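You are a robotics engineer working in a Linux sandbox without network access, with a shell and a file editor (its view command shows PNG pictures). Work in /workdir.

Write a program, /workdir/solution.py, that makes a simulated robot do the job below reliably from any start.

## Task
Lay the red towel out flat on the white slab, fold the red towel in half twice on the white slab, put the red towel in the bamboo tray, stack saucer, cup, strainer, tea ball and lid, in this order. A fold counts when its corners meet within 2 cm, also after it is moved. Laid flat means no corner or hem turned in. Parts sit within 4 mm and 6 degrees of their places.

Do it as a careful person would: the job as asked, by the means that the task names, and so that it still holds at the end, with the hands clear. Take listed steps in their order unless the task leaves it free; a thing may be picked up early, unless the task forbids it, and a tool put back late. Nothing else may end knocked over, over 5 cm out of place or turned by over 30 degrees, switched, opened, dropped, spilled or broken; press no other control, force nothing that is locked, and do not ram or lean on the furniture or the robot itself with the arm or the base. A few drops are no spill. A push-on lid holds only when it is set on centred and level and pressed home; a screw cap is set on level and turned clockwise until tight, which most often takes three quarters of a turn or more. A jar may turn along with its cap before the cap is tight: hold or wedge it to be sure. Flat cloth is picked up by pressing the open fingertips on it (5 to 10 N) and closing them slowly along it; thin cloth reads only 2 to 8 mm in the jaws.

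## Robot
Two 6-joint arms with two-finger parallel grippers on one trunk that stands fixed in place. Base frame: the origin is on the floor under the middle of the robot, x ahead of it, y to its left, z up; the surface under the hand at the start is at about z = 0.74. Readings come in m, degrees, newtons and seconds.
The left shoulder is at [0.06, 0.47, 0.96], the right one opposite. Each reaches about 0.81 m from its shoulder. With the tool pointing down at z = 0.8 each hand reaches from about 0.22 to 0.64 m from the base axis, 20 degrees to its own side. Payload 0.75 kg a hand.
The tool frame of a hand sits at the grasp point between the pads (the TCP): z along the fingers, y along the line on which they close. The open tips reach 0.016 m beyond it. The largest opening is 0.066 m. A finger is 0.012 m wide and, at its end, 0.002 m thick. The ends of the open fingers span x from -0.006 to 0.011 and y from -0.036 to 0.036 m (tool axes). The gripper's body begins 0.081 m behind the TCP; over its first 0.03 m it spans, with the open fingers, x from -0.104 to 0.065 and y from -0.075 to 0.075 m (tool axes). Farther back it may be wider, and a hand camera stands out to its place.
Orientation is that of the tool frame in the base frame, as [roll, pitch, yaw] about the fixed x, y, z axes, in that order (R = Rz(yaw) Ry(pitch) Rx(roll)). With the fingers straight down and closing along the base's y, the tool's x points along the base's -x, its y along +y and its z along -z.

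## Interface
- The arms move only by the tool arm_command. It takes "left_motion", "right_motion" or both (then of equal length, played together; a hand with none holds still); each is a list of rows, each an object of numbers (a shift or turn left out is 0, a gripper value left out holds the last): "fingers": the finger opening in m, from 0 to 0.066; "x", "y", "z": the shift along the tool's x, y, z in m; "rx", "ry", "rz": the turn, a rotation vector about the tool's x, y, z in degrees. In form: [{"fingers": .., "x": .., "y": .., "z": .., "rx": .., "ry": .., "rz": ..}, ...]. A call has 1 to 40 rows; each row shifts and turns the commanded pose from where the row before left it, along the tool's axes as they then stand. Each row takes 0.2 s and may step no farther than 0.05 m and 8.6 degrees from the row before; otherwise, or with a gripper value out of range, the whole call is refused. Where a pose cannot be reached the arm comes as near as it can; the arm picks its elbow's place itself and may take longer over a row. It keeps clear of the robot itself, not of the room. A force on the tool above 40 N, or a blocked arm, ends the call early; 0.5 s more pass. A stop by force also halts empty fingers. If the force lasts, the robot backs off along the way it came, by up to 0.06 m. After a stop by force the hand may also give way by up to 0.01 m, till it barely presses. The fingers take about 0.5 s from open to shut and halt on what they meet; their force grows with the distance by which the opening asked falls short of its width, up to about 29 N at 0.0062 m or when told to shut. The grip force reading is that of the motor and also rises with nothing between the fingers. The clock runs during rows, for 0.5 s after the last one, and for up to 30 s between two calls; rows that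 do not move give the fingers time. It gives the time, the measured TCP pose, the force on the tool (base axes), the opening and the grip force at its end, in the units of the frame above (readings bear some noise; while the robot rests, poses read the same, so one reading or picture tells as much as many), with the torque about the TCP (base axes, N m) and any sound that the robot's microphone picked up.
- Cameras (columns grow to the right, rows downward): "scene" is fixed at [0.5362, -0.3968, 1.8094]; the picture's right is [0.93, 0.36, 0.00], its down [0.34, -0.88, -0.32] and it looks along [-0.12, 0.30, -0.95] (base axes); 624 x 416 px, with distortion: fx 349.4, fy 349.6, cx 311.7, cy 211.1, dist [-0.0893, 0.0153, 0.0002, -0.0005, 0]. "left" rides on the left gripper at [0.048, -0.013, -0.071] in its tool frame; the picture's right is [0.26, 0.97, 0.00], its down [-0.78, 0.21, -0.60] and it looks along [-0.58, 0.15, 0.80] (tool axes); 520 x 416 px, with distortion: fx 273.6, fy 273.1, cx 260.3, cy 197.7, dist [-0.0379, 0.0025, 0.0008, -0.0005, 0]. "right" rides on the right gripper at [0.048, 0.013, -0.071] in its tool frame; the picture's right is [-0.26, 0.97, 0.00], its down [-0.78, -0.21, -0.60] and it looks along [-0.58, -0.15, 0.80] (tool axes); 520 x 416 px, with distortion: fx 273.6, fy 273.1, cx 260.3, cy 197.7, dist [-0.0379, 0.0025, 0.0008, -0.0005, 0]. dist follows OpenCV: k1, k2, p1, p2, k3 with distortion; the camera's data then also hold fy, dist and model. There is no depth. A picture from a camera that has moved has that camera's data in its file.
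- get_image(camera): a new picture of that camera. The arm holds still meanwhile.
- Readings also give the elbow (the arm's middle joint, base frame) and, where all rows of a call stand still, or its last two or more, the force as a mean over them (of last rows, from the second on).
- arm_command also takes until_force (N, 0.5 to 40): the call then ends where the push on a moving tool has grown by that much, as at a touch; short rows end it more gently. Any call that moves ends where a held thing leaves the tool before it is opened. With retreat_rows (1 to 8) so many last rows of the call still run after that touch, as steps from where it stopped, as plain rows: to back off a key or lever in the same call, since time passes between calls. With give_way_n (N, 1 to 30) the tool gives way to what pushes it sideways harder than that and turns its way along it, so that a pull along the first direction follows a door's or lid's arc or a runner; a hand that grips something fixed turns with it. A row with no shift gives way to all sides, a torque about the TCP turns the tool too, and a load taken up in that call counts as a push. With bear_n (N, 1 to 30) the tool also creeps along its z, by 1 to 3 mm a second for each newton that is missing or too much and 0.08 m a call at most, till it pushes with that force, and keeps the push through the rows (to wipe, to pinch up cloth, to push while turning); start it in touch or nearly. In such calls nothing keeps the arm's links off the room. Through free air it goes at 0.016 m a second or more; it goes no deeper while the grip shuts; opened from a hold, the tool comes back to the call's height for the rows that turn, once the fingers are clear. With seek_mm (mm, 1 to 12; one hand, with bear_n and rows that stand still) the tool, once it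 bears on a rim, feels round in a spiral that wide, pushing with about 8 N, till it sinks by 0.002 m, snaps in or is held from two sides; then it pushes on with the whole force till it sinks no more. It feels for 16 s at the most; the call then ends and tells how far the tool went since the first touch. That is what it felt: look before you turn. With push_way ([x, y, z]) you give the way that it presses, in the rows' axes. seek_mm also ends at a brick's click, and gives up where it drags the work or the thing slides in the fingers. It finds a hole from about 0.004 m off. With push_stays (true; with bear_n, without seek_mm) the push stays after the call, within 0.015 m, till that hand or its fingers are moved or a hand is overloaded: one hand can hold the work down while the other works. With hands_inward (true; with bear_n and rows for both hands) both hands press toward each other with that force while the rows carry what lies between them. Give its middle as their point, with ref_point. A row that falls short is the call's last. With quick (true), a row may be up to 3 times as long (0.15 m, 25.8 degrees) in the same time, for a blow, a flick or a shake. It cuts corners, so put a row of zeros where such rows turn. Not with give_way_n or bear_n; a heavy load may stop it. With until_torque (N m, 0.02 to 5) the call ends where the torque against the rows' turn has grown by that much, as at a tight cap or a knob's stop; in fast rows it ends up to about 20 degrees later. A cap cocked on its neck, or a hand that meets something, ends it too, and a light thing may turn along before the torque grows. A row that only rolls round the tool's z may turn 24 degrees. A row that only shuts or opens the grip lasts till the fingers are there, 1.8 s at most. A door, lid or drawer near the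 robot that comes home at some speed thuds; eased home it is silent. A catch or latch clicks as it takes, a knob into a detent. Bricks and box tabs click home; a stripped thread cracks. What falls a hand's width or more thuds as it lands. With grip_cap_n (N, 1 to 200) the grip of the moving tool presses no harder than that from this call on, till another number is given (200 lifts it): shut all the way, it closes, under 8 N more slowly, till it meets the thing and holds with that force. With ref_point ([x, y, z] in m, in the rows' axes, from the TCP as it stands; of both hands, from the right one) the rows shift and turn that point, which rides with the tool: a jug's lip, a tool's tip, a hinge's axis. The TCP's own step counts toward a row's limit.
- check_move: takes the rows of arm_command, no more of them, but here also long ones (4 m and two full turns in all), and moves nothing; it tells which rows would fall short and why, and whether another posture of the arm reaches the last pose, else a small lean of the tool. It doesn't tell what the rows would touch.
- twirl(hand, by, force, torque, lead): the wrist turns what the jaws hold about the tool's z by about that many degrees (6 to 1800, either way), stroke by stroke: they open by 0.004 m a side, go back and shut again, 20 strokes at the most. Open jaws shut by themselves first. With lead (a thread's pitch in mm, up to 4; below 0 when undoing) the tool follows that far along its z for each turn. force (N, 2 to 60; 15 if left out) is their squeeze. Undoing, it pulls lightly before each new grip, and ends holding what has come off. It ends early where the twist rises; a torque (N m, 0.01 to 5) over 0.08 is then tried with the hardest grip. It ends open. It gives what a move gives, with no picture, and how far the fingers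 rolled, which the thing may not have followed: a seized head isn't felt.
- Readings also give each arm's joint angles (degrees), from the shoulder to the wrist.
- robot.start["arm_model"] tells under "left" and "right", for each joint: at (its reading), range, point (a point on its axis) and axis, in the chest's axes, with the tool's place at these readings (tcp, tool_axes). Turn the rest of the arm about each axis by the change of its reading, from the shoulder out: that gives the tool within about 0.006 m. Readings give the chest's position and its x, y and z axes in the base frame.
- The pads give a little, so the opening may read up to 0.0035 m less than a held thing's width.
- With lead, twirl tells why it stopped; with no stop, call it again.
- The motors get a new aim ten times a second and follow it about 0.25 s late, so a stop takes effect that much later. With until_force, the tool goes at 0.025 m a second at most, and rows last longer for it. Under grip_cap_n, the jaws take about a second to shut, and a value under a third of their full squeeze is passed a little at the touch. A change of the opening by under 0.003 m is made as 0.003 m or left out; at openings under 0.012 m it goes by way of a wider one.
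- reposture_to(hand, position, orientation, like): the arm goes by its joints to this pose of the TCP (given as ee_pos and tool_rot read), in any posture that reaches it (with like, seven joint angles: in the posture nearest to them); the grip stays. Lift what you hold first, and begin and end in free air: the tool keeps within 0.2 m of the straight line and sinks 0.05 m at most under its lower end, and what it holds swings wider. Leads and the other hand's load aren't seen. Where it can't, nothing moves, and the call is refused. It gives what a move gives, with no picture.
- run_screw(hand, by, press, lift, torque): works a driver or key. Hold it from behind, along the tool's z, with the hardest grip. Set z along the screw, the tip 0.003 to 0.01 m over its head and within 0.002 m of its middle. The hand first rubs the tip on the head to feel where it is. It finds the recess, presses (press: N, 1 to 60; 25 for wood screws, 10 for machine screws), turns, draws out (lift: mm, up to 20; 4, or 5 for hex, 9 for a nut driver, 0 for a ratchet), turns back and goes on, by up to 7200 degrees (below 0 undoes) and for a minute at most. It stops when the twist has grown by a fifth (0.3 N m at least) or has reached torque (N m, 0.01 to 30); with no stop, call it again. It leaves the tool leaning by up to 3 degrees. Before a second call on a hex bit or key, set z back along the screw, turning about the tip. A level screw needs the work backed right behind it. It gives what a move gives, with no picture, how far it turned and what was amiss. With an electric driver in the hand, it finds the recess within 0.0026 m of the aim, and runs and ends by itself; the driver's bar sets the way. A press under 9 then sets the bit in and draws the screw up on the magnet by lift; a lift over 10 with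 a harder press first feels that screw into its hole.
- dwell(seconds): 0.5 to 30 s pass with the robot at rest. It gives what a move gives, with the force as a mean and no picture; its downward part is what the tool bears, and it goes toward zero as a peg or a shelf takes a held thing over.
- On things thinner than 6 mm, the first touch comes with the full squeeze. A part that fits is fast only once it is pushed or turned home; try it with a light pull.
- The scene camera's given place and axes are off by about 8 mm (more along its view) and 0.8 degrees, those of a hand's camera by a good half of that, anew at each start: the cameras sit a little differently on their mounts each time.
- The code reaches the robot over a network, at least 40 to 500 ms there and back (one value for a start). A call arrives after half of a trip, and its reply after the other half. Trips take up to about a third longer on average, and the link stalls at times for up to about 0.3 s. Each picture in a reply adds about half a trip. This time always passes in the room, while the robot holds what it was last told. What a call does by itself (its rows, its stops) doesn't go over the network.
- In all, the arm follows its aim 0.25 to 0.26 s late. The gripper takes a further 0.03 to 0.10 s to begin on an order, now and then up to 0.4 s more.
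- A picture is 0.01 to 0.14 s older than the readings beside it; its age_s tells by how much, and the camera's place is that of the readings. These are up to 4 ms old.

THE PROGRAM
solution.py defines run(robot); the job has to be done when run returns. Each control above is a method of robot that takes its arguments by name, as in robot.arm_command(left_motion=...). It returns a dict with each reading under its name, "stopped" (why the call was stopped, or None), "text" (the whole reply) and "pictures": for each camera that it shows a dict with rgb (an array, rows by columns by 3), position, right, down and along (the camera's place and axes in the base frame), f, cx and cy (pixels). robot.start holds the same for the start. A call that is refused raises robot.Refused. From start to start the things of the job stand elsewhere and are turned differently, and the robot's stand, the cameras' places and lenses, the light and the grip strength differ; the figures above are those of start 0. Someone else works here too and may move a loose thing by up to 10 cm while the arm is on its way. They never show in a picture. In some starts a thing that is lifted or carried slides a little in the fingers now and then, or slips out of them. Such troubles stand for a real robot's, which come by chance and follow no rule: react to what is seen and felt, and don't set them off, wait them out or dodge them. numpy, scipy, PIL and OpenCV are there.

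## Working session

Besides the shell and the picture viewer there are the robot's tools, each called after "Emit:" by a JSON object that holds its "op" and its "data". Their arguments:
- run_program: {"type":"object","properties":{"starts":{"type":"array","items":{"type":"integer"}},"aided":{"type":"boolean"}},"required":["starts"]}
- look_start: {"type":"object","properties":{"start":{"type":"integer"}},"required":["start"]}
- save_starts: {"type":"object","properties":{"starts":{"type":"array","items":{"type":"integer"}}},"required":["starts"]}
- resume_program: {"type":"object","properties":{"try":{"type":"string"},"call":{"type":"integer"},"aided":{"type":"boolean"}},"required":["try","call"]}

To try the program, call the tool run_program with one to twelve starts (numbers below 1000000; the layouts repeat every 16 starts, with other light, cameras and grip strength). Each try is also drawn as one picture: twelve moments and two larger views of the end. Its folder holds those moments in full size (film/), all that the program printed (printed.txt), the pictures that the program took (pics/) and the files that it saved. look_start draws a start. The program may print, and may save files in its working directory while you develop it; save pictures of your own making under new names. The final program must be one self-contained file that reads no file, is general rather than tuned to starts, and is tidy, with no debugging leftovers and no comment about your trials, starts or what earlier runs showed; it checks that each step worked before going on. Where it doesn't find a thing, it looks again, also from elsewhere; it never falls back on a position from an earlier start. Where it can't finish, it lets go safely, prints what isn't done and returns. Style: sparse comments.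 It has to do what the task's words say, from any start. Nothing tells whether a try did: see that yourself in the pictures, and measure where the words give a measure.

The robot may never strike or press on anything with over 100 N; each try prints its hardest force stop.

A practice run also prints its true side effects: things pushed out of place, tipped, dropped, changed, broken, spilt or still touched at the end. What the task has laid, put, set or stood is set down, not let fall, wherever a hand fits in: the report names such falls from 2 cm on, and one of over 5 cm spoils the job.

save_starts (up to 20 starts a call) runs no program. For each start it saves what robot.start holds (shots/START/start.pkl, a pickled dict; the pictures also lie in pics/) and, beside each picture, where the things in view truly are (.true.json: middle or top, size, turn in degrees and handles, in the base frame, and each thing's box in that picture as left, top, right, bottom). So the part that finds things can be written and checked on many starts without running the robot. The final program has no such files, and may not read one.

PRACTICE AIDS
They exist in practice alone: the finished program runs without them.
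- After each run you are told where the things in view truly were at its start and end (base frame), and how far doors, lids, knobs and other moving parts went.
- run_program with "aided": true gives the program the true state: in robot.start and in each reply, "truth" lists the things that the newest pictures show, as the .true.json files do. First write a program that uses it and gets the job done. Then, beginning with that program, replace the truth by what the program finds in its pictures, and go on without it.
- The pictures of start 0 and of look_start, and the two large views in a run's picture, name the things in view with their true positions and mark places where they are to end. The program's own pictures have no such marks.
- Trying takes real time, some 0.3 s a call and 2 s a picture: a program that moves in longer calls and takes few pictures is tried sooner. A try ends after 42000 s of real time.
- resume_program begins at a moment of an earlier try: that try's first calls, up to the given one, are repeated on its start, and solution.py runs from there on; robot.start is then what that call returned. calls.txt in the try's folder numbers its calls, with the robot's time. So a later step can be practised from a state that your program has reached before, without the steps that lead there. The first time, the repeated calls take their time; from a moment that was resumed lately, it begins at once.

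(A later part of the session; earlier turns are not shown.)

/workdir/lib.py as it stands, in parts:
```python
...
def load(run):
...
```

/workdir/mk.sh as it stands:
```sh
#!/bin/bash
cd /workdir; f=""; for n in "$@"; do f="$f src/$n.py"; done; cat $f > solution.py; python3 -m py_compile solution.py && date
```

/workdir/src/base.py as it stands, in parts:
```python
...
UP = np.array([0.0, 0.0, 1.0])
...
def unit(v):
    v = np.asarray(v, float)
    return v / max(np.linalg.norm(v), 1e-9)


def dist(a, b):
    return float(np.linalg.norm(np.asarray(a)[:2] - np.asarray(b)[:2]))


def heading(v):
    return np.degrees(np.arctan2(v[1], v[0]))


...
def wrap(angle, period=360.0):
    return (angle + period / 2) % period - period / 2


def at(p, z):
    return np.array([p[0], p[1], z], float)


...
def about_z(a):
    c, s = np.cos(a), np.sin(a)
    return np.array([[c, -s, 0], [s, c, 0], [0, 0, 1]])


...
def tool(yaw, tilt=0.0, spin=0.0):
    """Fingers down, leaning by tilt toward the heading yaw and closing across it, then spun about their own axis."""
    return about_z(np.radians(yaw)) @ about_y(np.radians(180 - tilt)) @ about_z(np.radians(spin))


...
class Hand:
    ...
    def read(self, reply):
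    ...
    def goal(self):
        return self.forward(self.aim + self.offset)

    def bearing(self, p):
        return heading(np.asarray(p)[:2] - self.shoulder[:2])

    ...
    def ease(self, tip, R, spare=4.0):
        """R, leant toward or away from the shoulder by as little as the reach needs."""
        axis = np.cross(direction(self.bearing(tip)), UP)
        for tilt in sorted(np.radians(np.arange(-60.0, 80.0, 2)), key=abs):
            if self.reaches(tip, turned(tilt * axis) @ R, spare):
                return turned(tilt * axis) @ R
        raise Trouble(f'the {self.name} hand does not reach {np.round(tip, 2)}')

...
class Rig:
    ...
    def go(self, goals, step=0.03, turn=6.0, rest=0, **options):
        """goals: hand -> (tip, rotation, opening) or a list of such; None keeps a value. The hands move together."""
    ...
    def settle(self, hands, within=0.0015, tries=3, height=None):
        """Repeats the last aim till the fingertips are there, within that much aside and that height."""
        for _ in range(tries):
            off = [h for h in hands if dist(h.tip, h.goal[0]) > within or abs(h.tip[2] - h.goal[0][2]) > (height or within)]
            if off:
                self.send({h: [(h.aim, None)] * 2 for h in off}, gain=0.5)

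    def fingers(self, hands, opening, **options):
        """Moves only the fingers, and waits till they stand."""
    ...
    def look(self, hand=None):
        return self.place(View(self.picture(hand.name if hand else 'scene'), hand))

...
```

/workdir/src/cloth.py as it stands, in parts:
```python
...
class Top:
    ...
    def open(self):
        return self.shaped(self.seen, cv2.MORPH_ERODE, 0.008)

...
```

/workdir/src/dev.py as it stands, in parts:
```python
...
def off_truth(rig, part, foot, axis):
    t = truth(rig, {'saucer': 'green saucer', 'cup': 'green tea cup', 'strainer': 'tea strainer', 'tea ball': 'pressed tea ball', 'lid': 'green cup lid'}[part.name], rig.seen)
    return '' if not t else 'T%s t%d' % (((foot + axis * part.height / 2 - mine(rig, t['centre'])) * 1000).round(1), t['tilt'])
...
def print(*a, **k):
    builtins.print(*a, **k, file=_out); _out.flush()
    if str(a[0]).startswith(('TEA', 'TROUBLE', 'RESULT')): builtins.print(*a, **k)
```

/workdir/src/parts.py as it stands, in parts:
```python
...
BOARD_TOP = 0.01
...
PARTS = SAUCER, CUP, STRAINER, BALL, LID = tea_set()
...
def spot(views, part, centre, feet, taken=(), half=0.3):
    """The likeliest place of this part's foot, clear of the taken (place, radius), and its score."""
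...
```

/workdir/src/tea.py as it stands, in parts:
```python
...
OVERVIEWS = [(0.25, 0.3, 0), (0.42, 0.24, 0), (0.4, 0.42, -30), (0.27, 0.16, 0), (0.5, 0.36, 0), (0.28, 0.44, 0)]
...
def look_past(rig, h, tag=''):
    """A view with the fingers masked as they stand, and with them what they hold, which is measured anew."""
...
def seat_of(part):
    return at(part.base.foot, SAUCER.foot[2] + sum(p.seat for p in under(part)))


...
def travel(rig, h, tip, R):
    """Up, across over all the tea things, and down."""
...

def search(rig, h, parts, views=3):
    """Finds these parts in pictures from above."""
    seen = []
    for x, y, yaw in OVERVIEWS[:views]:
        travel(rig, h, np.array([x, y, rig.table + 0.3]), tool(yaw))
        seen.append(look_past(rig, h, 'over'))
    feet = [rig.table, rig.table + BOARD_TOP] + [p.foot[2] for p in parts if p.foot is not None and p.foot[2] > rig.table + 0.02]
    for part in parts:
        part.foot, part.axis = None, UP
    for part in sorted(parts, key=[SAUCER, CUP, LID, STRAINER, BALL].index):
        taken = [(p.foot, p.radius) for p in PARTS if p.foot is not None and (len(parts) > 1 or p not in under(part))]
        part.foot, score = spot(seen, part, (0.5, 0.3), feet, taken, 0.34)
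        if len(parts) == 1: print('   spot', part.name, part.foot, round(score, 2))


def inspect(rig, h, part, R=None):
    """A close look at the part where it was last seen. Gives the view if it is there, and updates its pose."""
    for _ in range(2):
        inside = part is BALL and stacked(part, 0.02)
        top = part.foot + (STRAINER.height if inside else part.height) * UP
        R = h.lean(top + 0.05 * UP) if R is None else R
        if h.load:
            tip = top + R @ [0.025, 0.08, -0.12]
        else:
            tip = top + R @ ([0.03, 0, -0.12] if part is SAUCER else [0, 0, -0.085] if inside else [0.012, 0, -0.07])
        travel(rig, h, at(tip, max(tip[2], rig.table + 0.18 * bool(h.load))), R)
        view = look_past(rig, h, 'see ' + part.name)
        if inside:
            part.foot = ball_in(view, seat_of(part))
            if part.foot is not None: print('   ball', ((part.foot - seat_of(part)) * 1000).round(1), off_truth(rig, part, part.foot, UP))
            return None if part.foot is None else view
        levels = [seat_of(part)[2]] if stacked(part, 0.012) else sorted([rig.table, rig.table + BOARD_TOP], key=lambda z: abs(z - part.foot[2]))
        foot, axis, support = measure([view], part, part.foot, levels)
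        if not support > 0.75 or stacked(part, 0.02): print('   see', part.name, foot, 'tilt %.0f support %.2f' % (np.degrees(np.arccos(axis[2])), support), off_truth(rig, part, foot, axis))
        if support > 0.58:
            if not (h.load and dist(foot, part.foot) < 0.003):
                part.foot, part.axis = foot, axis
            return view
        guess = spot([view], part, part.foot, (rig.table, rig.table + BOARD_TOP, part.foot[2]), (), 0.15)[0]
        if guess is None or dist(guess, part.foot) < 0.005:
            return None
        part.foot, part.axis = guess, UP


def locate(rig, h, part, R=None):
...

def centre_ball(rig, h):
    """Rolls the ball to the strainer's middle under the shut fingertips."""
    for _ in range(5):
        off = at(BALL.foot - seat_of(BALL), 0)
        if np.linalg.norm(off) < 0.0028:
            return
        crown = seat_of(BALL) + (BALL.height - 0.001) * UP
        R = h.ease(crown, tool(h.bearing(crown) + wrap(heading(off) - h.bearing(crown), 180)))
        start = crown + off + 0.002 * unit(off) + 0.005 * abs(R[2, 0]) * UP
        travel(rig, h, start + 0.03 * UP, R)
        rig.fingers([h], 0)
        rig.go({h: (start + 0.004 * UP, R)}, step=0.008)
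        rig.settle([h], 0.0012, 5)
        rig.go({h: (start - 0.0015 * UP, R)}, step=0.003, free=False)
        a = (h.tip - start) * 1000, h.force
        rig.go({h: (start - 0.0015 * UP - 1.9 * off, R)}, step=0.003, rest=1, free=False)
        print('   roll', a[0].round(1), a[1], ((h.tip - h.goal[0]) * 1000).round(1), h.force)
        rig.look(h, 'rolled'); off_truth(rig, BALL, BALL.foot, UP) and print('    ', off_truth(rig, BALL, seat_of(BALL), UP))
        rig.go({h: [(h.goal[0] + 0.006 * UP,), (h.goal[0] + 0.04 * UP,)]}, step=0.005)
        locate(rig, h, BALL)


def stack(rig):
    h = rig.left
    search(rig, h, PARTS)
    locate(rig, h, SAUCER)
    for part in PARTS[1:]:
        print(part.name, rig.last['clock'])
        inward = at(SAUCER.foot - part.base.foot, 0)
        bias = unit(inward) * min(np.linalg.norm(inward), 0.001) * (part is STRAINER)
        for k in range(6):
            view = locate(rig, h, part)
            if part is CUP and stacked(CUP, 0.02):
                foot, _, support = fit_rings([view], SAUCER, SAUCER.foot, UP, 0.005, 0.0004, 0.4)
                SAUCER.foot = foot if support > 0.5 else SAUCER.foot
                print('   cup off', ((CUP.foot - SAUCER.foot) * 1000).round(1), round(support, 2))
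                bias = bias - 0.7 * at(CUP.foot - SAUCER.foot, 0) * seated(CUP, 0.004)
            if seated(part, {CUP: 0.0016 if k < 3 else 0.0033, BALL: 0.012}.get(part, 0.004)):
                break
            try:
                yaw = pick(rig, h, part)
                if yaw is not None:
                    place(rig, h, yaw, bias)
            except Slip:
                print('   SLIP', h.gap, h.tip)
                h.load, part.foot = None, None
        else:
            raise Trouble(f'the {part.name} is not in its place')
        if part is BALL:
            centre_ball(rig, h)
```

```bash
cd /workdir && cat src/parts.py src/dev.py src/cloth.py src/e35.py
```

```text
# ---------------------------------------------------------------- seeing the tea things

BOARD_TOP = 0.01
ROUND = np.array([direction(a) for a in range(0, 360, 6)])


class Part:
    """A round thing. Its rings are (radius, height over the foot, thickness, side on which green lies: 1 inside, -1 outside, 0 any).

    grip is (width, height, how far the fingertips go past it, force); seat is the foot's height over that of the part it stands in."""

    def __init__(self, name, radius, height, rings, grip=None, base=None, seat=0.0):
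        self.name, self.radius, self.height, self.rings = name, radius, height, np.array(rings)
        self.grip, self.base, self.seat = grip, base, seat
        self.foot, self.axis = None, UP


def tea_set():
    saucer = Part('saucer', 0.051, 0.0145, [(0.0504, 0.0145, 0.003, 1), (0.0272, 0.012, 0, 0)])
    cup = Part('cup', 0.031, 0.066, [(0.0273, 0.066, 0, -1), (0.031, 0.066, 0, 0)], (0.062, 0.06, 0.012, 22), saucer, 0.005)
    strainer = Part('strainer', 0.0314, 0.043, [(0.0314, 0.043, 0.002, 0), (0.0231, 0.043, 0, 0)], (0.0628, 0.042, 0.006, 12), cup, 0.0255)
    ball = Part('tea ball', 0.013, 0.026, [(0.0127, 0.0125, 0, 0)], (0.026, 0.0125, 0.0025, 6), strainer, 0.002)
    lid = Part('lid', 0.032, 0.033, [(0.0322, 0.01, 0.003, 0), (0.0083, 0.031, 0, 0)], (0.017, 0.024, 0.007, 22), strainer, 0.036)
    return saucer, cup, strainer, ball, lid


PARTS = SAUCER, CUP, STRAINER, BALL, LID = tea_set()


def greenness(rgb):
    r, g, b = np.moveaxis(rgb, -1, 0)
    return (g - np.maximum(r, b)) / (g + 0.1)


def likeness(top, part):
    """How much the surroundings of each point look like this part from above, and how much of them is seen."""
    def mean(image, inner, outer):
        r = np.hypot(*np.mgrid[-32:33, -32:33]) * top.step
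        kernel = ((r >= inner) & (r <= outer)).astype(np.float32)
        total, area = (cv2.filter2D((m * top.seen).astype(np.float32), -1, kernel / kernel.sum(), borderType=cv2.BORDER_CONSTANT) for m in (image, 1))
        return np.maximum(total, 0) / np.maximum(area, 0.2)

    rgb = cv2.GaussianBlur(top.rgb, (0, 0), 0.6)
    green, light = np.clip(greenness(rgb) / 0.1, 0, 1), rgb.max(2)
    grey = np.clip((0.25 - np.ptp(rgb, axis=2) / (light + 0.05)) / 0.1, 0, 1)
    slopes = [cv2.Sobel(np.log(rgb + 0.1), -1, *k) for k in ((1, 0), (0, 1))]
    edge = np.clip(np.sqrt(np.sum(np.square(slopes), (0, 3))) / 1.2, 0, 1)
    r = part.radius
    if part is CUP:
        score = mean(green, 0.027, 0.031) * mean((1 - green) * np.clip(light / 0.4, 0, 1), 0, 0.024)
    elif part is STRAINER:
        score = mean(grey, 0, r - 0.002) * mean(edge, r - 0.002, r + 0.002) * (1 - 0.8 * mean(edge, r + 0.007, r + 0.012)) * mean(edge, 0.012, 0.025) ** 0.5
    elif part is BALL:
        brown = np.clip(((rgb[..., 0] - rgb[..., 2]) / (light + 0.05) - 0.12) / 0.12, 0, 1) * (1 - green)
        score = mean(brown, 0, r - 0.002) * mean(edge, r - 0.002, r + 0.002) ** 0.5 * (1 - mean(np.clip(light / 0.8, 0, 1), r + 0.003, r + 0.012)) \
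            * (1 - 0.7 * mean(brown, r + 0.003, r + 0.012))
    else:
        score = mean(green, 0, r - 0.002) - mean(green, r + 0.003, r + 0.01)
    return score, mean(1, 0, r) * cv2.blur(top.seen.astype(np.float32), (int(2 * r / top.step),) * 2) ** 2


def spot(views, part, centre, feet, taken=(), half=0.3):
    """The likeliest place of this part's foot, clear of the taken (place, radius), and its score."""
    best = (None, 0.0)
    for z in feet:
        tops = [Top(v, at(centre, z + part.rings[0, 1]), half, 0.002) for v in views]
        scores, weights = np.array([likeness(top, part) for top in tops]).swapaxes(0, 1)
        score = (scores * weights).sum(0) / (weights.sum(0) + 0.1)
        places = tops[0].places(np.stack(np.meshgrid(*[np.arange(len(score))] * 2), -1))
        for p, r in taken:
            score[np.linalg.norm(places[..., :2] - p[:2], axis=2) < 0.8 * (r + part.radius)] = 0
        if score.max() > best[1]:
            best = (at(places.reshape(-1, 3)[score.argmax()], z), float(score.max()))
    return best


def upright(axis):
    """The least turn that takes z to axis."""
    normal = np.cross(UP, axis)
    return turned(unit(normal) * np.arctan2(np.linalg.norm(normal), axis[2]))


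def ring_pixels(view, part, foot, axis, wider=0.0):
    """Where the rings show, for one foot or many."""
    toward = view.p - np.reshape(foot, (-1, 3)).mean(0)
    if part is BALL:
        return view.pixels((foot + part.radius * UP)[..., None, :] + (part.rings[0, 0] + wider) * ROUND @ upright(unit(toward - part.radius * UP)).T)
    out = ROUND @ upright(axis).T
    points = [(r + wider) * out + (z - thick * (out @ toward > r))[:, None] * axis for r, z, thick, _ in part.rings]
    return view.pixels(foot[..., None, :] + np.concatenate(points))


def fit_rings(views, part, foot, axis=UP, reach=0.012, rise=0.003, lean=1.0):
    """Foot and axis for which the rings lie on edges, and the share of them that does (nan if they are out of sight).

    reach, rise and lean (degrees) tell how far off the first guess may be."""
    kinds = np.repeat(part.rings[:, 3], 60)

    def pose(z):
        return foot + z[:3] * [reach, reach, rise], turned(upright(axis) @ [*z[3:] * np.radians(lean), 0]) @ axis

    def strength(image, pixels, normals):
        step = sample(image, pixels - normals) - sample(image, pixels + normals)
        return np.where(kinds, np.maximum(2 * kinds * step[..., 3], 0), np.linalg.norm(step[..., :3], axis=-1))

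    def normals_at(view, z):
        pixels = ring_pixels(view, part, *pose(z))
        along = (np.roll(pixels.reshape(-1, 60, 2), 1, 1) - np.roll(pixels.reshape(-1, 60, 2), -1, 1)).reshape(-1, 2)
        normals = along[:, ::-1] * [1, -1] / (np.linalg.norm(along, axis=1)[:, None] + 1e-9)
        return pixels, normals * np.sign(np.sum(normals * (ring_pixels(view, part, *pose(z), 0.001) - pixels), 1))[:, None]

    def shown(view, pixels):
        return view.within(pixels, 3) & (sample(view.clear, pixels) > 0)

    images = []
    for view in views:
        rgb = cv2.GaussianBlur(view.rgb.astype(np.float32), (0, 0), 1.2) / view.white
        images.append(np.dstack([np.log(rgb + 0.1), greenness(rgb)]))
    pixel = min(np.linalg.norm(foot + part.height * UP - v.p) / v.f for v in views)
    steps = np.linspace(-1, 1, 2 * int(reach / pixel / 2) + 3)
    grid = np.array([(x, y, 0) for x in steps for y in steps])
    votes = np.zeros(len(grid))
    for view, image in zip(views, images):
        pixels = ring_pixels(view, part, foot + grid * reach, axis)
        votes += (np.sqrt(np.minimum(strength(image, pixels, 2 * normals_at(view, np.zeros(5))[1]), 0.8)) * shown(view, pixels)).sum(1)
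    z = np.r_[grid[votes.argmax()], 0, 0]
    for gate in (8, 5, 3, 2):
        found = []
        for view, image in zip(views, images):
            pixels, normals = normals_at(view, z)
            offsets = np.arange(-gate, gate + 0.1, 0.5)
            profile = strength(image, pixels + offsets[:, None, None] * normals, normals)
            k = np.clip(np.argmax(profile * (1 - 0.4 * (offsets[:, None] / gate) ** 2), 0), 1, len(offsets) - 2)
            before, peak, after = (profile[k + d, np.arange(len(k))] for d in (-1, 0, 1))
            shift = np.clip(0.5 * (before - after) / np.minimum(before - 2 * peak + after, -1e-6), -2, 2)
            edges = pixels + (offsets[k] + 0.5 * shift)[:, None] * normals
            seen = shown(view, pixels + gate * normals) & shown(view, pixels - gate * normals)
            found.append((view, edges, normals, seen, seen & (peak > 0.05) & (np.abs(shift) < 2)))

        def misses(z):
            return np.concatenate([np.sum((ring_pixels(view, part, *pose(z)) - edges) * normals, 1)[keep] for view, edges, normals, _, keep in found])

        if sum(f[3][:60].sum() for f in found) < 12:
            return foot, axis, np.nan
        if not any(f[4].any() for f in found):
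            return foot, axis, 0.0
        z = robust_fit(misses, z, max(gate / 3, 1.0), 3)
    on = [keep & (np.abs(np.sum((ring_pixels(view, part, *pose(z)) - edges) * normals, 1)) < 1.3) for view, edges, normals, _, keep in found]
    seen = np.sum([f[3] for f in found], 0).reshape(-1, 60).sum(1)
    weights = np.array([3, 1])[:len(seen)]
    return *pose(z), float(np.sum(on, 0).reshape(-1, 60).sum(1) @ weights / (seen @ weights))


def measure(views, part, guess, levels, reach=0.012):
    """Foot, axis and support of a part near guess: level at one of these heights, the likeliest first, or leaning on something."""
    fits = [(*fit[:2], fit[2] - 0.04 * (k > 0)) for k, z in enumerate(levels) for fit in [fit_rings(views, part, at(guess, z), UP, reach, 0.0004, 0.4)]]
    if part is not BALL and not any(fit[2] > (0.85 if part is LID else 0.7) for fit in fits):
        axes = [UP] + [turned(0.3 * direction(a)) @ UP for a in range(0, 360, 60)]
        fits += [(*fit[:2], fit[2] - 0.1) for axis in axes for fit in [fit_rings(views, part, guess + 0.003 * UP, axis, reach, 0.005, 8.0)]]
    return max(fits, key=lambda fit: np.nan_to_num(fit[2]))


def ball_in(view, floor):
    """The tea ball's foot on the strainer's floor, or None."""
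    top = Top(view, floor + BALL.radius * UP, 0.025, 0.0005)
    r, _, b = np.moveaxis(cv2.GaussianBlur(top.rgb, (0, 0), 1.5), -1, 0)
    brown = (r - b) / (r + 0.05)
    if top.value(brown, floor + 0.003 * ROUND).mean() < 0.12:
        return None
    spots = floor + np.concatenate([k * ROUND for k in np.arange(0, 0.008, 0.0005)])
    inner, outer = (top.value(brown, spots[:, None] + k * ROUND) for k in (0.012, 0.0145))
    return spots[np.argmax(np.sqrt(np.maximum(inner - outer, 0)).mean(1))]

import pickle
np.set_printoptions(precision=4, suppress=True, linewidth=200)
LOG, MOVES = [], []
def truth(rig, name='red towel', reply=None):
    for t in (reply or rig.last).get('truth') or []:
        if t['name'] == name: return t
_look = Rig.look
def look(self, hand=None, tag=''):
    v = _look(self, hand); LOG[-1].update(p=v.p, R=v.R, tag=tag, table=self.table); return v
Rig.look = look
_picture = Rig.picture
def picture(self, cam, tag=''):
    pic = _picture(self, cam)
    LOG.append(dict(tag=tag, cam=cam, pic=pic, truth=self.seen.get('truth'), q={h.name: h.q.copy() for h in self.hands}, gap={h.name: h.gap for h in self.hands}, off={h.name: h.offset.copy() for h in self.hands}, clock=self.last['clock'], call=len(MOVES)))
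    return pic
Rig.picture = picture
_send = Rig.send
def send(self, tracks, **o):
    ok = _send(self, tracks, **o)
    MOVES.append({h.name: dict(aim=h.aim.copy(), goal=h.goal[0], order=h.order.copy(), q=h.q.copy(), F=h.force.copy(), gap=h.gap, moved=h in tracks, tip=h.tip) for h in self.hands} | dict(ok=ok, stopped=self.last['stopped'], clock=self.last['clock'], text=self.last['text'], n=len(next(iter(tracks.values()))), o=o))
    if not ok and not o.get('until_force'): print('!! call not played', self.last['clock'], self.last['stopped'], [l for l in self.last['text'].split('\n') if 'short' in l])
    return ok
Rig.send = send
def state(rig, tag, h=None):
    s = '%-8s t=%.0f ' % (tag, rig.last['clock'])
    for k in ([h] if h else rig.hands):
        s += '%s %s gap %.4f F %s | ' % (k.name[0], k.tip, k.gap, k.force)
    print(s)
def towel(rig, tag, show=True):
    rig.look(None, tag)
    t = truth(rig, reply=rig.seen)
    if t and show: print('  towel', tag, t['own_corners'], t['lies_open'], t['top_z'], {k: v for k, v in t.items() if k not in ('name', 'centre', 'corners', 'own_corners', 'lies_open', 'top_z', 'box')} or '')
    return t
def save(**extra):
    pickle.dump(dict(pics=LOG, moves=MOVES, **extra), open('log.pkl', 'wb'))

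def mine(rig, p):
    s = np.array(truth(rig, 'white slab', rig.start0)['top'])
    return (np.array(p) - s) @ about_z(rig.slab_yaw).T + rig.slab
def corners_now(rig, tag, show=True):
    t = towel(rig, tag, False); c = mine(rig, t['own_corners'])
    if show: print('  towel', tag, (c * 1000).round().astype(int).tolist(), t['lies_open'], t['top_z'])
    return c
def keep(rig):
    return dict(table=rig.table, slab=rig.slab, slab_yaw=rig.slab_yaw, scene=rig.scene, hands={h.name: (h.offset, h.shift, h.mount, h.fingers) for h in rig.hands},
                white={h.name if h else 'scene': w for h, w in rig.white.items()})
def resume(rig, run):
    S = pickle.load(open(f'/workdir/runs/{run}/log.pkl', 'rb'))
    rig.start0 = S.get('start0', S['start']); S = S['state']
    rig.table, rig.slab, rig.slab_yaw, rig.scene = S['table'], S['slab'], S['slab_yaw'], S['scene']
    rig.white = {None: S['white']['scene']}
    for h in rig.hands:
        h.offset, h.shift, h.mount, h.fingers = S['hands'][h.name]; rig.white[h] = S['white'][h.name]

def run(robot):
    rig = Rig(robot); rig.start0 = robot.start
    try: job(rig)
    except Trouble as e: print('TROUBLE', e)
    finally: save(start=robot.start, start0=rig.start0, state=keep(rig))

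def variant():
    lines = open('/workdir/variant.txt').read().strip().split('\n')
    open('/workdir/variant.txt', 'w').write('\n'.join(lines[1:]) + '\n')
    print('VARIANT', lines[0]); return eval(lines[0])
def spreadof(rig, tag):
    t = towel(rig, tag, False); c = mine(rig, t['own_corners'])
    d = max(dist(a, b) for a in c for b in c)
    print('  %s spread %.0f' % (tag, d * 1000), ((c - at(c.mean(0), rig.table)) * 1000).round().astype(int).tolist(), 'at', c.mean(0)[:2].round(3), t['lies_open'], t['top_z'])
    return c, mine(rig, t['corners'])
def press_open(rig, hands, to=0.064, force=3):
    down = {h: h.aim for h in hands}
    rig.send({h: [(h.pushing(-force * UP), o) for o in np.linspace(0, to, int(to / 0.008) + 1)] for h in hands}, free=False)
    for h in hands: h.aim = down[h]
    rig.go({h: (h.goal[0] + 0.05 * UP,) for h in hands}, step=0.015)
def audit(rig, path, gap=0.01):
    L, R = rig.hands
    print('  audit', [('' if all(h.reaches(*p[h][:2], 1) for h in p) else 'X', round(space(*(h.balls(*p[h][:2], gap) for h in rig.hands)) * 1000),
          round(min((b[0][:, 2] - b[1])[:14].min() - rig.table for b in (h.balls(*p[h][:2], gap) for h in rig.hands)) * 1000)) for p in path])
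    return together(*path)
def true_tray(rig):
    rig.look(None, 'tray'); t = truth(rig, 'towel tray', rig.seen)
    return at(mine(rig, t['top']), rig.table), wrap(t['yaw'] + 90 + np.degrees(rig.slab_yaw), 180)
def off_truth(rig, part, foot, axis):
    t = truth(rig, {'saucer': 'green saucer', 'cup': 'green tea cup', 'strainer': 'tea strainer', 'tea ball': 'pressed tea ball', 'lid': 'green cup lid'}[part.name], rig.seen)
    return '' if not t else 'T%s t%d' % (((foot + axis * part.height / 2 - mine(rig, t['centre'])) * 1000).round(1), t['tilt'])
def tea_report(rig):
    T = {t['name']: t for d in LOG for t in d['truth'] or []}
    c = [np.array(T[n]['centre']) for n in ('green saucer', 'green tea cup', 'tea strainer', 'pressed tea ball', 'green cup lid')]
    print('TEA', [('%.1f' % (dist(c[a], c[b]) * 1000), '%.0f' % ((c[a][2] - c[b][2]) * 1000)) for a, b in ((1, 0), (2, 1), (3, 2), (4, 2))], rig.last['clock'])
import builtins, io
_out = open('mine.txt', 'w')
def print(*a, **k):
    builtins.print(*a, **k, file=_out); _out.flush()
    if str(a[0]).startswith(('TEA', 'TROUBLE', 'RESULT')): builtins.print(*a, **k)


# ---------------------------------------------------------------- seeing the towel

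class Top:
    """What a view shows of a level square, as seen from above: rows run along x, columns along y."""

    def __init__(self, view, centre, half, step):
        self.view, self.step, self.origin = view, step, np.asarray(centre, float) - [half, half, 0]
        n = int(2 * half / step)
        pixels = view.pixels(self.places(np.stack(np.meshgrid(np.arange(n), np.arange(n)), -1))).astype(np.float32)
        self.rgb = cv2.remap(view.rgb, pixels, None, cv2.INTER_LINEAR).astype(np.float32) / view.white
        self.seen = cv2.remap(view.clear, pixels, None, cv2.INTER_NEAREST) > 0

    @cached_property
    def open(self):
        return self.shaped(self.seen, cv2.MORPH_ERODE, 0.008)

    @cached_property
    def red(self):
        r, g, b = np.moveaxis(self.rgb, -1, 0)
        return (r - g - 1.35 * np.maximum(g - b, 0)) / (r + 0.08)

    @cached_property
    def cloth(self):
        pink = self.shaped((self.red > 0.075) & (self.rgb[..., 0] - self.rgb[..., 1] > 0.03) & self.seen, cv2.MORPH_OPEN, 0.002)
        red = self.shaped(pink & (self.red > 0.3), cv2.MORPH_OPEN, 0.004)
        return ndimage.binary_fill_holes(ndimage.binary_propagation(red, mask=self.shaped(pink, cv2.MORPH_CLOSE, 0.012)))

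    def shaped(self, mask, how, width):
        n = int(width / self.step) | 1
        disc = cv2.getStructuringElement(cv2.MORPH_ELLIPSE, (n, n))
        return cv2.morphologyEx(mask.astype(np.uint8), how, disc, borderType=cv2.BORDER_CONSTANT, borderValue=0) > 0

    def places(self, pixels):
        pixels = np.asarray(pixels, float)
        return self.origin + self.step * np.stack([pixels[..., 1], pixels[..., 0], 0 * pixels[..., 0]], -1)

    def pixels(self, places):
        return (np.asarray(places, float) - self.origin)[..., 1::-1] / self.step

    def value(self, image, places):
        return sample(image.astype(np.float32), self.pixels(places))

    def outlines(self):
        """Of each piece of cloth, counter-clockwise, a point a millimetre."""
        for line in cv2.findContours(self.cloth.astype(np.uint8), cv2.RETR_EXTERNAL, cv2.CHAIN_APPROX_NONE)[0]:
            if cv2.contourArea(line) * self.step ** 2 > 5e-4:
                line = self.places(ndimage.gaussian_filter1d(line[:, 0].astype(float), 0.8, axis=0, mode='wrap'))
                line = np.r_[line, line[:1]]
                way = np.r_[0, np.cumsum(np.linalg.norm(np.diff(line, axis=0), axis=1))]
                yield np.array([np.interp(np.arange(0, way[-1], 0.001), way, k) for k in line.T]).T

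    def grain(self, places):
        """Heading of the stripes there, up to a quarter turn, and how clear it is."""
        smooth = cv2.GaussianBlur(self.red, (0, 0), 0.0008 / self.step)
        slope = self.value(cv2.Sobel(smooth, -1, 0, 1), places) + 1j * self.value(cv2.Sobel(smooth, -1, 1, 0), places)
        total = np.sum(slope ** 4 / (np.abs(slope) ** 2 + 1e-9))
        return np.degrees(np.angle(total)) / 4, abs(total) / (np.sum(np.abs(slope) ** 2) + 1e-9)


def straight(points):
    """Middle and direction of the line through the points, and how far they stray from it."""
    middle = points.mean(0)
    way = np.linalg.svd(points - middle)[2][0]
    way *= np.sign(way @ (points[-1] - points[0]))
    return middle, way, float(np.sqrt(np.mean(np.cross(points - middle, way)[:, 2] ** 2)))


class Corner:
    """Where two straight edges of the outline meet. flaw is under 1 for a corner of the towel; ear is how much of its tip is missing."""

    def __init__(self, top, line, k):
        legs = [line[(k + s * np.arange(16, 46)) % len(line)] for s in (1, -1)]
        legs = [leg[top.value(top.open, leg) > 0.99] for leg in legs]
        self.flaw, self.point = np.inf, line[k]
        if min(map(len, legs)) < 12:
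            return
        (p, a, bent_a), (q, b, bent_b) = map(straight, legs)
        self.point = p + a * np.cross(q - p, b)[2] / (np.cross(a, b)[2] + 1e-9)
        self.edges, self.inward = (a, b), unit(a + b)
        self.ear = float(np.linalg.norm(line - self.point, axis=1).min())
        steps = np.arange(0.008, 0.05, 0.001)
        inside = self.point + steps[:, None, None] * a + steps[:, None] * b
        grain, clear = top.grain(inside[top.value(top.cloth & top.open, inside) > 0.99])
        self.flaws = np.array([abs(np.degrees(np.arccos(np.clip(a @ b, -1, 1))) - 90) / 20, max(bent_a, bent_b) / 0.002, self.ear / 0.022,
                               abs(wrap(grain - heading(self.inward) - 45, 90)) / 14, (1 - clear) / 0.7])
        self.flaw = float(self.flaws.max() + 0.1 * self.flaws.sum()) / 1.3


def find_corners(top):
    found = []
    for line in top.outlines():
        ahead, behind = np.roll(line, -28, 0) - line, np.roll(line, 28, 0) - line
        angle = np.degrees(np.arctan2(np.cross(ahead, behind)[:, 2], np.sum(ahead * behind, 1))) % 360
        peaks = (angle < 135) & (angle == ndimage.minimum_filter1d(angle, 35, mode='wrap')) & (top.value(top.open, line) > 0.99)
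        found += [Corner(top, line, k) for k in np.nonzero(peaks)[0]]
    return sorted((c for c in found if c.flaw < 3), key=lambda c: c.flaw)

def job(rig):
    survey(rig); park(rig, [rig.right])
    stack(rig); park(rig); rig.look(None, 'end'); tea_report(rig)
```

```bash
cd /workdir && cat runs/067_start13/printed.txt | tail -30; tail -32 runs/067_start13/calls.txt | cut -c1-200; ls runs/067_start13 runs/067_start13/pics | head -80
```

```text
TROUBLE the strainer is not in its place
75 125.8 s arm_command
76 126.2 s get_image
77 129.4 s arm_command
78 129.7 s get_image
79 132.9 s arm_command
80 133.3 s get_image
81 137.3 s arm_command
82 137.6 s get_image
83 141.8 s arm_command
84 142.2 s get_image
85 145.8 s arm_command
86 146.1 s get_image
87 150.8 s arm_command
88 151.1 s get_image
89 153.6 s arm_command
90 154.0 s get_image
91 155.8 s arm_command
92 156.1 s get_image
93 158.5 s arm_command
94 158.8 s get_image
95 160.7 s arm_command
96 161.0 s get_image
97 163.3 s arm_command
98 163.7 s get_image
99 165.5 s arm_command
100 165.8 s get_image
101 168.2 s arm_command
102 168.6 s get_image
103 170.4 s arm_command
104 170.7 s get_image
105 173.1 s arm_command
106 173.4 s get_image
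runs/067_start13:
calls.txt
film
film.png
log.pkl
mine.txt
pics
printed.txt
solution.py

runs/067_start13/pics:
000_left.json
000_left.png
000_right.json
000_right.png
000_scene.json
000_scene.png
002_scene.json
002_scene.png
004_left.json
004_left.png
005_right.json
005_right.png
008_left.json
008_left.png
009_right.json
009_right.png
011_left.json
011_left.png
013_right.json
013_right.png
015_left.json
015_left.png
016_right.json
016_right.png
019_left.json
019_left.png
020_right.json
020_right.png
023_left.json
023_left.png
024_right.json
024_right.png
028_left.json
028_left.png
031_left.json
031_left.png
033_left.json
033_left.png
036_left.json
036_left.png
038_left.json
038_left.png
041_left.json
041_left.png
051_left.json
051_left.png
053_left.json
053_left.png
058_left.json
058_left.png
063_left.json
063_left.png
066_left.json
066_left.png
068_left.json
068_left.png
078_left.json
078_left.png
081_left.json
081_left.png
084_left.json
084_left.png
087_left.json
087_left.png
089_left.json
089_left.png
092_left.json
092_left.png
094_left.json
```

```bash
cd /workdir && cat lib.py mont.py z.py; python3 - <<'E'
exec(open('lib.py').read())
D=load('067_start13')
for i,p in enumerate(D['pics']):
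    t=[x for x in (p['truth'] or []) if 'strainer' in x['name']]
    print(i,p['tag'],p['clock'],p['gap']['left'],t and (t[0]['centre'],t[0]['tilt']))
for m in D['moves'][-75:-30]:
    print(m['clock'],m['left']['gap'],m['left']['tip'].round(4),m['left']['F'],m['stopped'])
E
```

```text
import pickle,json,time,sys
exec(''.join(open(f'src/{n}.py').read() for n in 'base cam calib cloth towel tray parts'.split()))
np.set_printoptions(precision=4, suppress=True, linewidth=200)
from mont import mont
def load(run):
    D=pickle.load(open(f'runs/{run}/log.pkl','rb')); S=D['state']
    for d in D['pics']:
        if 'p' in d:
            v=View(d['pic']); v.p,v.R=d['p'],d['R']; v.white=S['white'][d['cam']]; v.clear=np.ones(v.rgb.shape[:2],np.uint8); v.hand=d['cam']!='scene'
            if d['cam']!='scene': v.clear[S['hands'][d['cam']][3]]=0
            d['v']=v
    s0=np.array(next(t for t in D['start0']['truth'] if t['name']=='white slab')['top'])
    D['mine']=lambda p:(np.array(p)-s0)@about_z(S['slab_yaw']).T+S['slab']
    D['T']={t['name']:t for d in D['pics'][::-1] for t in d['truth'] or []}
    return D
import sys,cv2,numpy as np,os
def mont(files,out,cols=3,scale=1.0,crop=None,labels=None):
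    ims=[]
    for i,f in enumerate(files):
        im=cv2.imread(f) if isinstance(f,str) else f.copy()
        if crop: im=im[crop[1]:crop[3],crop[0]:crop[2]]
        if scale!=1: im=cv2.resize(im,None,fx=scale,fy=scale,interpolation=cv2.INTER_CUBIC if scale>1 else cv2.INTER_AREA)
        im=np.ascontiguousarray(im)
        t=labels[i] if labels else (os.path.basename(f)[:-4] if isinstance(f,str) else str(i))
        cv2.putText(im,t,(3,14),0,0.5,(0,0,0),3);cv2.putText(im,t,(3,14),0,0.5,(0,255,255),1)
        ims.append(im)
    H=max(i.shape[0] for i in ims);W=max(i.shape[1] for i in ims)
    cols=min(cols,len(ims))
    rows=(len(ims)+cols-1)//cols
    M=np.zeros((rows*H,cols*W,3),np.uint8)
    for k,im in enumerate(ims):
        r,c=divmod(k,cols);M[r*H:r*H+im.shape[0],c*W:c*W+im.shape[1]]=im
    cv2.imwrite(out,M)
if __name__=='__main__':
    import argparse
    a=argparse.ArgumentParser();a.add_argument('files',nargs='+');a.add_argument('-o',default='v/m.png');a.add_argument('-c',type=int,default=3);a.add_argument('-s',type=float,default=1);a.add_argument('--crop',type=int,nargs=4)
    a=a.parse_args();mont(a.files,a.o,a.c,a.s,a.crop)
import pickle,cv2,numpy as np,sys
from mont import mont
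# z.py tags runs : scene pictures zoomed round the towel, hand pictures whole
ims=[];lab=[]
for s in sys.argv[2:]:
    D=pickle.load(open(f'runs/{s}/log.pkl','rb'))
    for k,d in enumerate(D['pics']):
        if any(d['tag'].startswith(t) for t in sys.argv[1].split(',')):
            im=d['pic']['rgb'][...,::-1]
            if d['cam']=='scene':
                t=next((t for t in d['truth'] or [] if t['name']=='red towel'),None)
                b=t['box'] if t and 'box' in t else None
                if b is None:
                    f=im.astype(float);m=(f[...,2]>1.7*f[...,1])&(f[...,2]>90)&(f[...,1]<1.25*f[...,0]);ys,xs=np.nonzero(m);c=(np.median(xs),np.median(ys)) if len(xs) else (312,208)
                else: c=((b[0]+b[2])/2,(b[1]+b[3])/2)
                x=int(np.clip(c[0]-100,0,424));y=int(np.clip(c[1]-80,0,256))
                im=cv2.resize(im[y:y+160,x:x+200],(520,416),interpolation=cv2.INTER_CUBIC)
            ims.append(im);lab.append(f"{s[:3]}.{s[9:]} #{k} {d['tag']} {d['cam'][0]}")
n=len(ims);mont(ims,'v/m.png',3 if n<7 else 4 if n<13 else 5,0.9 if n<7 else 0.7 if n<13 else 0.58,labels=lab)
0  3.9 0.0659 ([0.498, 0.327, 0.771], 0)
1  7.5 0.0659 ([0.498, 0.327, 0.771], 0)
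2  7.5 0.0659 ([0.498, 0.327, 0.771], 0)
3  13.1 0.0659 ([0.498, 0.327, 0.771], 0)
4  13.1 0.0659 ([0.498, 0.327, 0.771], 0)
5  18.0 0.0659 ([0.498, 0.327, 0.771], 0)
6  18.0 0.0659 ([0.498, 0.327, 0.771], 0)
7  21.2 0.0659 ([0.498, 0.327, 0.771], 0)
8  21.2 0.0659 ([0.498, 0.327, 0.771], 0)
9  25.1 0.0659 ([0.498, 0.327, 0.771], 0)
10  25.1 0.0659 ([0.498, 0.327, 0.771], 0)
11  30.6 0.0659 ([0.498, 0.327, 0.771], 0)
12  30.6 0.0659 ([0.498, 0.327, 0.771], 0)
13 over 38.6 0.0659 ([0.498, 0.327, 0.771], 0)
14 over 42.1 0.0659 ([0.498, 0.327, 0.771], 0)
15 over 45.7 0.0659 ([0.498, 0.327, 0.771], 0)
16 see saucer 51.9 0.0659 ([0.498, 0.327, 0.771], 0)
17 see cup 55.5 0.0659 ([0.498, 0.327, 0.771], 0)
18 above 58.1 0.0659 ([0.498, 0.327, 0.771], 0)
19 see saucer 70.7 0.0605 ([0.498, 0.327, 0.771], 0)
20 low 74.0 0.0601 ([0.498, 0.327, 0.771], 0)
21 down 78.4 0.059 ([0.498, 0.327, 0.771], 0)
22 see cup 83.6 0.0659 ([0.498, 0.327, 0.771], 0)
23 see strainer 87.1 0.0659 ([0.498, 0.327, 0.771], 0)
24 above 89.6 0.0659 ([0.498, 0.327, 0.771], 0)
25 see cup 102.0 0.0605 ([0.361, 0.378, 0.928], 1)
26 low 104.9 0.0605 ([0.345, 0.303, 0.852], 0)
27 over 110.0 0.0659 ([0.343, 0.3, 0.802], 0)
28 over 113.6 0.0659 ([0.343, 0.3, 0.802], 0)
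29 over 117.2 0.0659 ([0.343, 0.3, 0.802], 0)
30 see strainer 121.7 0.0659 ([0.343, 0.3, 0.802], 0)
31 over 125.8 0.0659 ([0.343, 0.3, 0.802], 0)
32 over 129.4 0.0659 ([0.343, 0.3, 0.802], 0)
33 over 132.9 0.0659 ([0.343, 0.3, 0.802], 0)
34 over 137.3 0.0659 ([0.343, 0.3, 0.802], 0)
35 over 141.8 0.0659 ([0.343, 0.3, 0.802], 0)
36 over 145.8 0.0659 ([0.343, 0.3, 0.802], 0)
37 see strainer 150.8 0.0659 ([0.343, 0.3, 0.802], 0)
38 above 153.6 0.0659 ([0.343, 0.3, 0.802], 0)
39 see strainer 155.8 0.0659 ([0.346, 0.301, 0.802], 0)
40 above 158.5 0.0659 ([0.346, 0.301, 0.802], 0)
41 see strainer 160.7 0.0659 ([0.346, 0.301, 0.802], 0)
42 above 163.3 0.0659 ([0.346, 0.301, 0.802], 0)
43 see strainer 165.5 0.0659 ([0.346, 0.301, 0.802], 0)
44 above 168.2 0.0659 ([0.346, 0.301, 0.802], 0)
45 see strainer 170.4 0.0659 ([0.346, 0.301, 0.802], 0)
46 above 173.1 0.0659 ([0.346, 0.301, 0.802], 0)
3.9 0.0659 [0.2697 0.5004 1.0289] [ 1.6  0.3 -4.1] None
7.5 0.0659 [0.2594 0.2182 1.0758] [-3.3  4.7 -3.4] None
13.1 0.0659 [0.5212 0.2413 1.0217] [-13.4   6.   -5.4] None
18.0 0.0659 [0.3317 0.1723 0.9285] [ 6.4 -7.2 -0.3] None
21.2 0.0659 [0.3601 0.3007 1.0294] [-7.4  4.7 -3.7] None
25.1 0.0659 [0.4178 0.1501 0.9989] [-0.1  0.1  2.7] None
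30.6 0.0659 [0.2694 0.2    1.0011] [ 4.7 -4.5  1.3] None
36.1 0.0659 [0.2696 0.1922 1.0019] [ 5.1 -5.5  0. ] None
38.6 0.0659 [0.2506 0.3008 1.0428] [ 3.8 -4.2  1.4] None
42.1 0.0659 [0.4201 0.239  1.0342] [-7.8  4.9 -3.7] None
45.7 0.0659 [0.3992 0.4222 1.0414] [ 8.8 -1.8  2.9] None
51.9 0.0659 [0.3249 0.3128 0.8841] [0.6 0.8 3.7] None
55.5 0.0659 [0.4644 0.4191 0.8848] [-4.4  0.2  1.4] None
58.1 0.0659 [0.4581 0.4264 0.8376] [ 0.6 -0.3  2.5] None
60.7 0.0659 [0.4572 0.4221 0.8002] [ 1.3 -0.9  3. ] None
62.0 0.0659 [0.4574 0.4238 0.7988] [-0.9 -0.1  3.5] None
63.6 0.0659 [0.4789 0.4225 0.801 ] [-7.3  1.   1.3] None
67.8 0.0605 [0.4771 0.4212 0.8261] [ 1.3 -0.7 -6.4] None
70.7 0.0605 [0.3684 0.3811 0.9214] [ 7.2 -1.6 -2.7] None
74.0 0.0601 [0.35   0.2973 0.8271] [ 0.5 -1.1  1.7] None
75.9 0.0601 [0.3516 0.2977 0.8179] [ 0.3 -1.2  3.4] None
77.2 0.0601 [0.3516 0.2991 0.8075] [ 1.3 -0.5  1.9] None
78.4 0.059 [0.3508 0.2977 0.8072] [-5.3  3.3  0.3] None
82.0 0.0659 [0.3501 0.2972 0.8477] [ 0.5  0.1 -5.8] None
```

```bash
cd /workdir && python3 - <<'E'
exec(open('lib.py').read())
import glob,os
for r in sorted(glob.glob('runs/06[67]_*')):
    r=os.path.basename(r);D=load(r);out=[];last=None
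    for i,p in enumerate(D['pics']):
        T={x['name']:x for x in (p['truth'] or [])}
        b=T.get('pressed tea ball');s=T.get('tea strainer')
        if b and s:
            d=(np.array(b['centre'])-s['centre'])*1000
            k=(b['tilt'],b.get('yaw'),tuple(d.round().astype(int).tolist()) if np.hypot(*d[:2])<15 else round(b['centre'][2]*1000))
            if k!=last: out.append((p['tag'][:6],)+k)
            last=k
    print(r,out)
print(b)
E
cat start0/pics/000_scene.json | head -c 600; grep -A3 -i "ball" runs/066_start*/printed.txt | head
```

```text
066_start1 [('', 13, -94.0, 762), ('over', 13, -86.0, 762), ('see st', 13, -84.0, 945), ('low', 13, -84.0, (4, 3, 41)), ('down', 13, -84.0, (2, 2, 12)), ('see te', 40, -85.0, (-7, 0, -7)), ('down', 40, -85.0, (-7, 0, -8)), ('see li', 40, -85.0, (-7, 0, -7))]
066_start10 [('', 12, -97.0, 763), ('see st', 12, -111.0, 952), ('low', 12, -112.0, (4, -1, 43)), ('down', 12, -111.0, (1, -2, 16)), ('see te', 39, 160.0, (-7, 1, -8))]
066_start11 [('', 13, -94.0, 762), ('see st', 14, -100.0, 950), ('low', 14, -101.0, (1, 0, 42)), ('down', 15, -100.0, (1, 0, 12)), ('see te', 32, -152.0, (1, 7, -8))]
066_start12 [('', 13, -81.0, 762), ('see st', 8, -95.0, 951), ('low', 8, -94.0, (1, -1, 43)), ('down', 8, -94.0, (0, 0, 15)), ('see te', 70, -24.0, (1, -7, -5)), ('down', 33, -51.0, (0, -7, -7))]
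066_start2 [('', 13, -91.0, 762), ('see st', 13, -102.0, 945), ('low', 14, -103.0, (3, 2, 44)), ('down', 14, -102.0, (2, -1, 12)), ('see te', 25, -105.0, (-5, -4, -7)), ('down', 25, -105.0, (-6, -4, -7))]
066_start7 [('', 13, -92.0, 762), ('see st', 15, -91.0, 922), ('low', 15, -92.0, (6, -4, 41)), ('down', 15, -92.0, (4, -2, 11)), ('see te', 25, -88.0, (6, -1, -7)), ('down', 25, -88.0, (5, -2, -7))]
066_start8 [('', 13, -87.0, 762), ('see st', 12, -97.0, 945), ('low', 12, -96.0, (-2, 1, 45)), ('down', 12, -97.0, (2, -1, 14)), ('see te', 41, -86.0, (-7, -1, -7)), ('down', 41, -86.0, (-7, 0, -7)), ('see li', 40, -86.0, (-7, 0, -7))]
066_start9 [('', 13, -87.0, 762), ('see st', 13, -100.0, 947), ('low', 14, -100.0, (4, -3, 42)), ('down', 14, -100.0, (3, -1, 14)), ('see te', 25, -133.0, (-4, 5, -7)), ('down', 33, -132.0, (-3, 4, -7)), ('see li', 25, -133.0, (-4, 5, -7))]
067_start13 [('', 13, -91.0, 762)]
067_start15 [('', 13, -94.0, 762), ('see st', 11, -106.0, 949), ('low', 12, -106.0, (-2, 1, 44)), ('down', 11, -106.0, (0, 1, 14)), ('see te', 25, -119.0, (1, 2, -7)), ('down', 30, -119.0, (1, 2, -7)), ('see li', 25, -119.0, (0, 2, -8))]
067_start4 [('', 13, -89.0, 762), ('see st', 11, -96.0, 947), ('low', 11, -97.0, (1, 3, 41)), ('down', 11, -96.0, (1, -1, 14)), ('see te', 25, -118.0, (-7, 1, -7)), ('rolled', 64, -108.0, (1, -1, -6)), ('see te', 25, -115.0, (-6, 1, -7)), ('rolled', 63, -106.0, (1, -1, -6)), ('see te', 25, -112.0, (-6, 1, -7)), ('rolled', 57, -106.0, (1, -1, -6)), ('see te', 26, -111.0, (-7, 0, -7)), ('rolled', 66, -101.0, (1, -1, -6)), ('see te', 25, -122.0, (-6, -1, -7))]
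067_start6 [('', 13, -92.0, 762), ('see st', 12, -111.0, 952), ('low', 13, -111.0, (4, -2, 41)), ('down', 13, -111.0, (3, -2, 15)), ('see te', 25, -134.0, (-5, 2, -7)), ('rolled', 52, -129.0, (0, 0, -7)), ('see te', 32, -136.0, (-6, -1, -8)), ('rolled', 52, -131.0, (0, 0, -7)), ('see te', 33, -140.0, (-3, 5, -7)), ('rolled', 52, -133.0, (-1, 0, -7)), ('see te', 25, -139.0, (-6, 3, -7)), ('rolled', 52, -134.0, (-1, 0, -7)), ('see te', 32, -142.0, (-8, 1, -8)), ('rolled', 54, -142.0, (-1, 1, -6)), ('see te', 25, -151.0, (-6, 3, -7)), ('down', 25, -151.0, (-6, 4, -8))]
067_start7 [('', 13, -92.0, 762), ('see st', 13, -91.0, 925), ('low', 12, -92.0, (1, -3, 46)), ('down', 12, -91.0, (0, -1, 13)), ('see te', 25, -89.0, (1, 0, -7)), ('rolled', 25, -89.0, (1, 0, -8)), ('see te', 25, -89.0, (1, 0, -7)), ('down', 28, -88.0, (2, 0, -7)), ('see li', 25, -89.0, (1, 0, -7))]
None
{"position": [0.5362, -0.3968, 1.8094], "right": [0.9313, 0.3642, 0.0], "down": [0.3446, -0.8813, -0.3232], "along": [-0.1177, 0.301, -0.9463], "f": 349.4, "cx": 311.7, "cy": 211.1, "fy": 349.6, "dist": [-0.0893, 0.0153, 0.0002, -0.0005, 0], "model": "radial", "age_s": 0.022}
```

```bash
cd /workdir && python3 - <<'E'
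s=open('src/tea.py').read()
a=s.index('def search(');b=s.index('def inspect(')
s=s[:a]+'''def likeliest(rig, views, part, centre, half, in_turn=True):
    """The part's foot: on the table or the board, clear of the others, or in its seat if that is ready."""
    taken = [(p.foot, p.radius) for p in PARTS if p.foot is not None and p is not part]
    found = [spot(views, part, centre, (rig.table, rig.table + BOARD_TOP), taken, half)]
    if in_turn and part.base:
        foot, score = spot(views, part, seat_of(part), [seat_of(part)[2]], (), 0.07)
        found += [(foot, score)] * (foot is not None and dist(foot, seat_of(part)) < 0.025)
    if in_turn: print('   spot', part.name, found)
    return max(found, key=lambda f: f[1])[0]


def search(rig, h, parts, views=3):
    """Finds these parts in pictures from above."""
    seen = []
    for x, y, yaw in OVERVIEWS[:views]:
        travel(rig, h, np.array([x, y, rig.table + 0.3]), tool(yaw))
        seen.append(look_past(rig, h, 'over'))
    for part in parts:
        part.foot, part.axis = None, UP
    for part in sorted(parts, key=[SAUCER, CUP, LID, STRAINER, BALL].index):
        part.foot = likeliest(rig, seen, part, (0.5, 0.3), 0.34, len(parts) == 1)


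'''+s[b:]
s=s.replace("guess = spot([view], part, part.foot, (rig.table, rig.table + BOARD_TOP, part.foot[2]), (), 0.15)[0]","guess = likeliest(rig, [view], part, part.foot, 0.15)")
s=s.replace("""                h.load, part.foot = None, None
        else:""","""                h.load, part.foot, part.axis = None, seat_of(part) if dist(h.tip, seat_of(part)) < 0.02 else None, UP
        else:""")
a=s.index('def centre_ball(');b=s.index('def stack(')
s=s[:a]+'''def centre_ball(rig, h):
    """The tea ball rocks back when it is rolled. So the fingertips roll it half the way and turn it round, and it rocks on."""
    for _ in range(6):
        off = at(BALL.foot - seat_of(BALL), 0)
        if np.linalg.norm(off) < 0.0028:
            return
        crown = seat_of(BALL) + (BALL.height - 0.0035) * UP
        side = wrap(heading(off) - h.bearing(crown), 180)
        turns = -np.copysign(np.linspace(0, 165, 12), side)
        tools = [h.ease(crown, tool(h.bearing(crown) + side + turn)) for turn in turns]
        start, pivot = crown + off + 0.001 * unit(off), crown + 0.5 * off - 0.001 * UP
        travel(rig, h, start + 0.035 * UP, tools[0])
        rig.fingers([h], 0.01)
        rig.go({h: (start + 0.005 * UP,)}, step=0.008)
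        rig.settle([h], 0.0012, 5)
        rig.go({h: (start - 0.001 * UP,)}, step=0.003, free=False)
        a = (h.tip - start) * 1000, h.force
        rig.go({h: (start - 0.001 * UP - off,)}, step=0.003, free=False)
        rig.look(h, 'rolled'); print('   roll', a[0].round(1), a[1], ((h.tip - h.goal[0]) * 1000).round(1), h.force, off_truth(rig, BALL, seat_of(BALL), UP))
        rig.go({h: [(pivot + about_z(np.radians(turn)) @ (0.001 * unit(off) - 0.5 * off), R) for turn, R in zip(turns, tools)]}, turn=7.5, free=False)
        rig.look(h, 'turned'); print('   turn', ((h.tip - h.goal[0]) * 1000).round(1), h.force, off_truth(rig, BALL, seat_of(BALL), UP))
        rig.go({h: [(h.goal[0] + 0.006 * UP,), (h.goal[0] + 0.04 * UP,)]}, step=0.005)
        locate(rig, h, BALL)


'''+s[b:]
open('src/tea.py','w').write(s)
E
./mk.sh base cam calib cloth dev parts tea e35
```

```text
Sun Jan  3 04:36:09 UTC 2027
```

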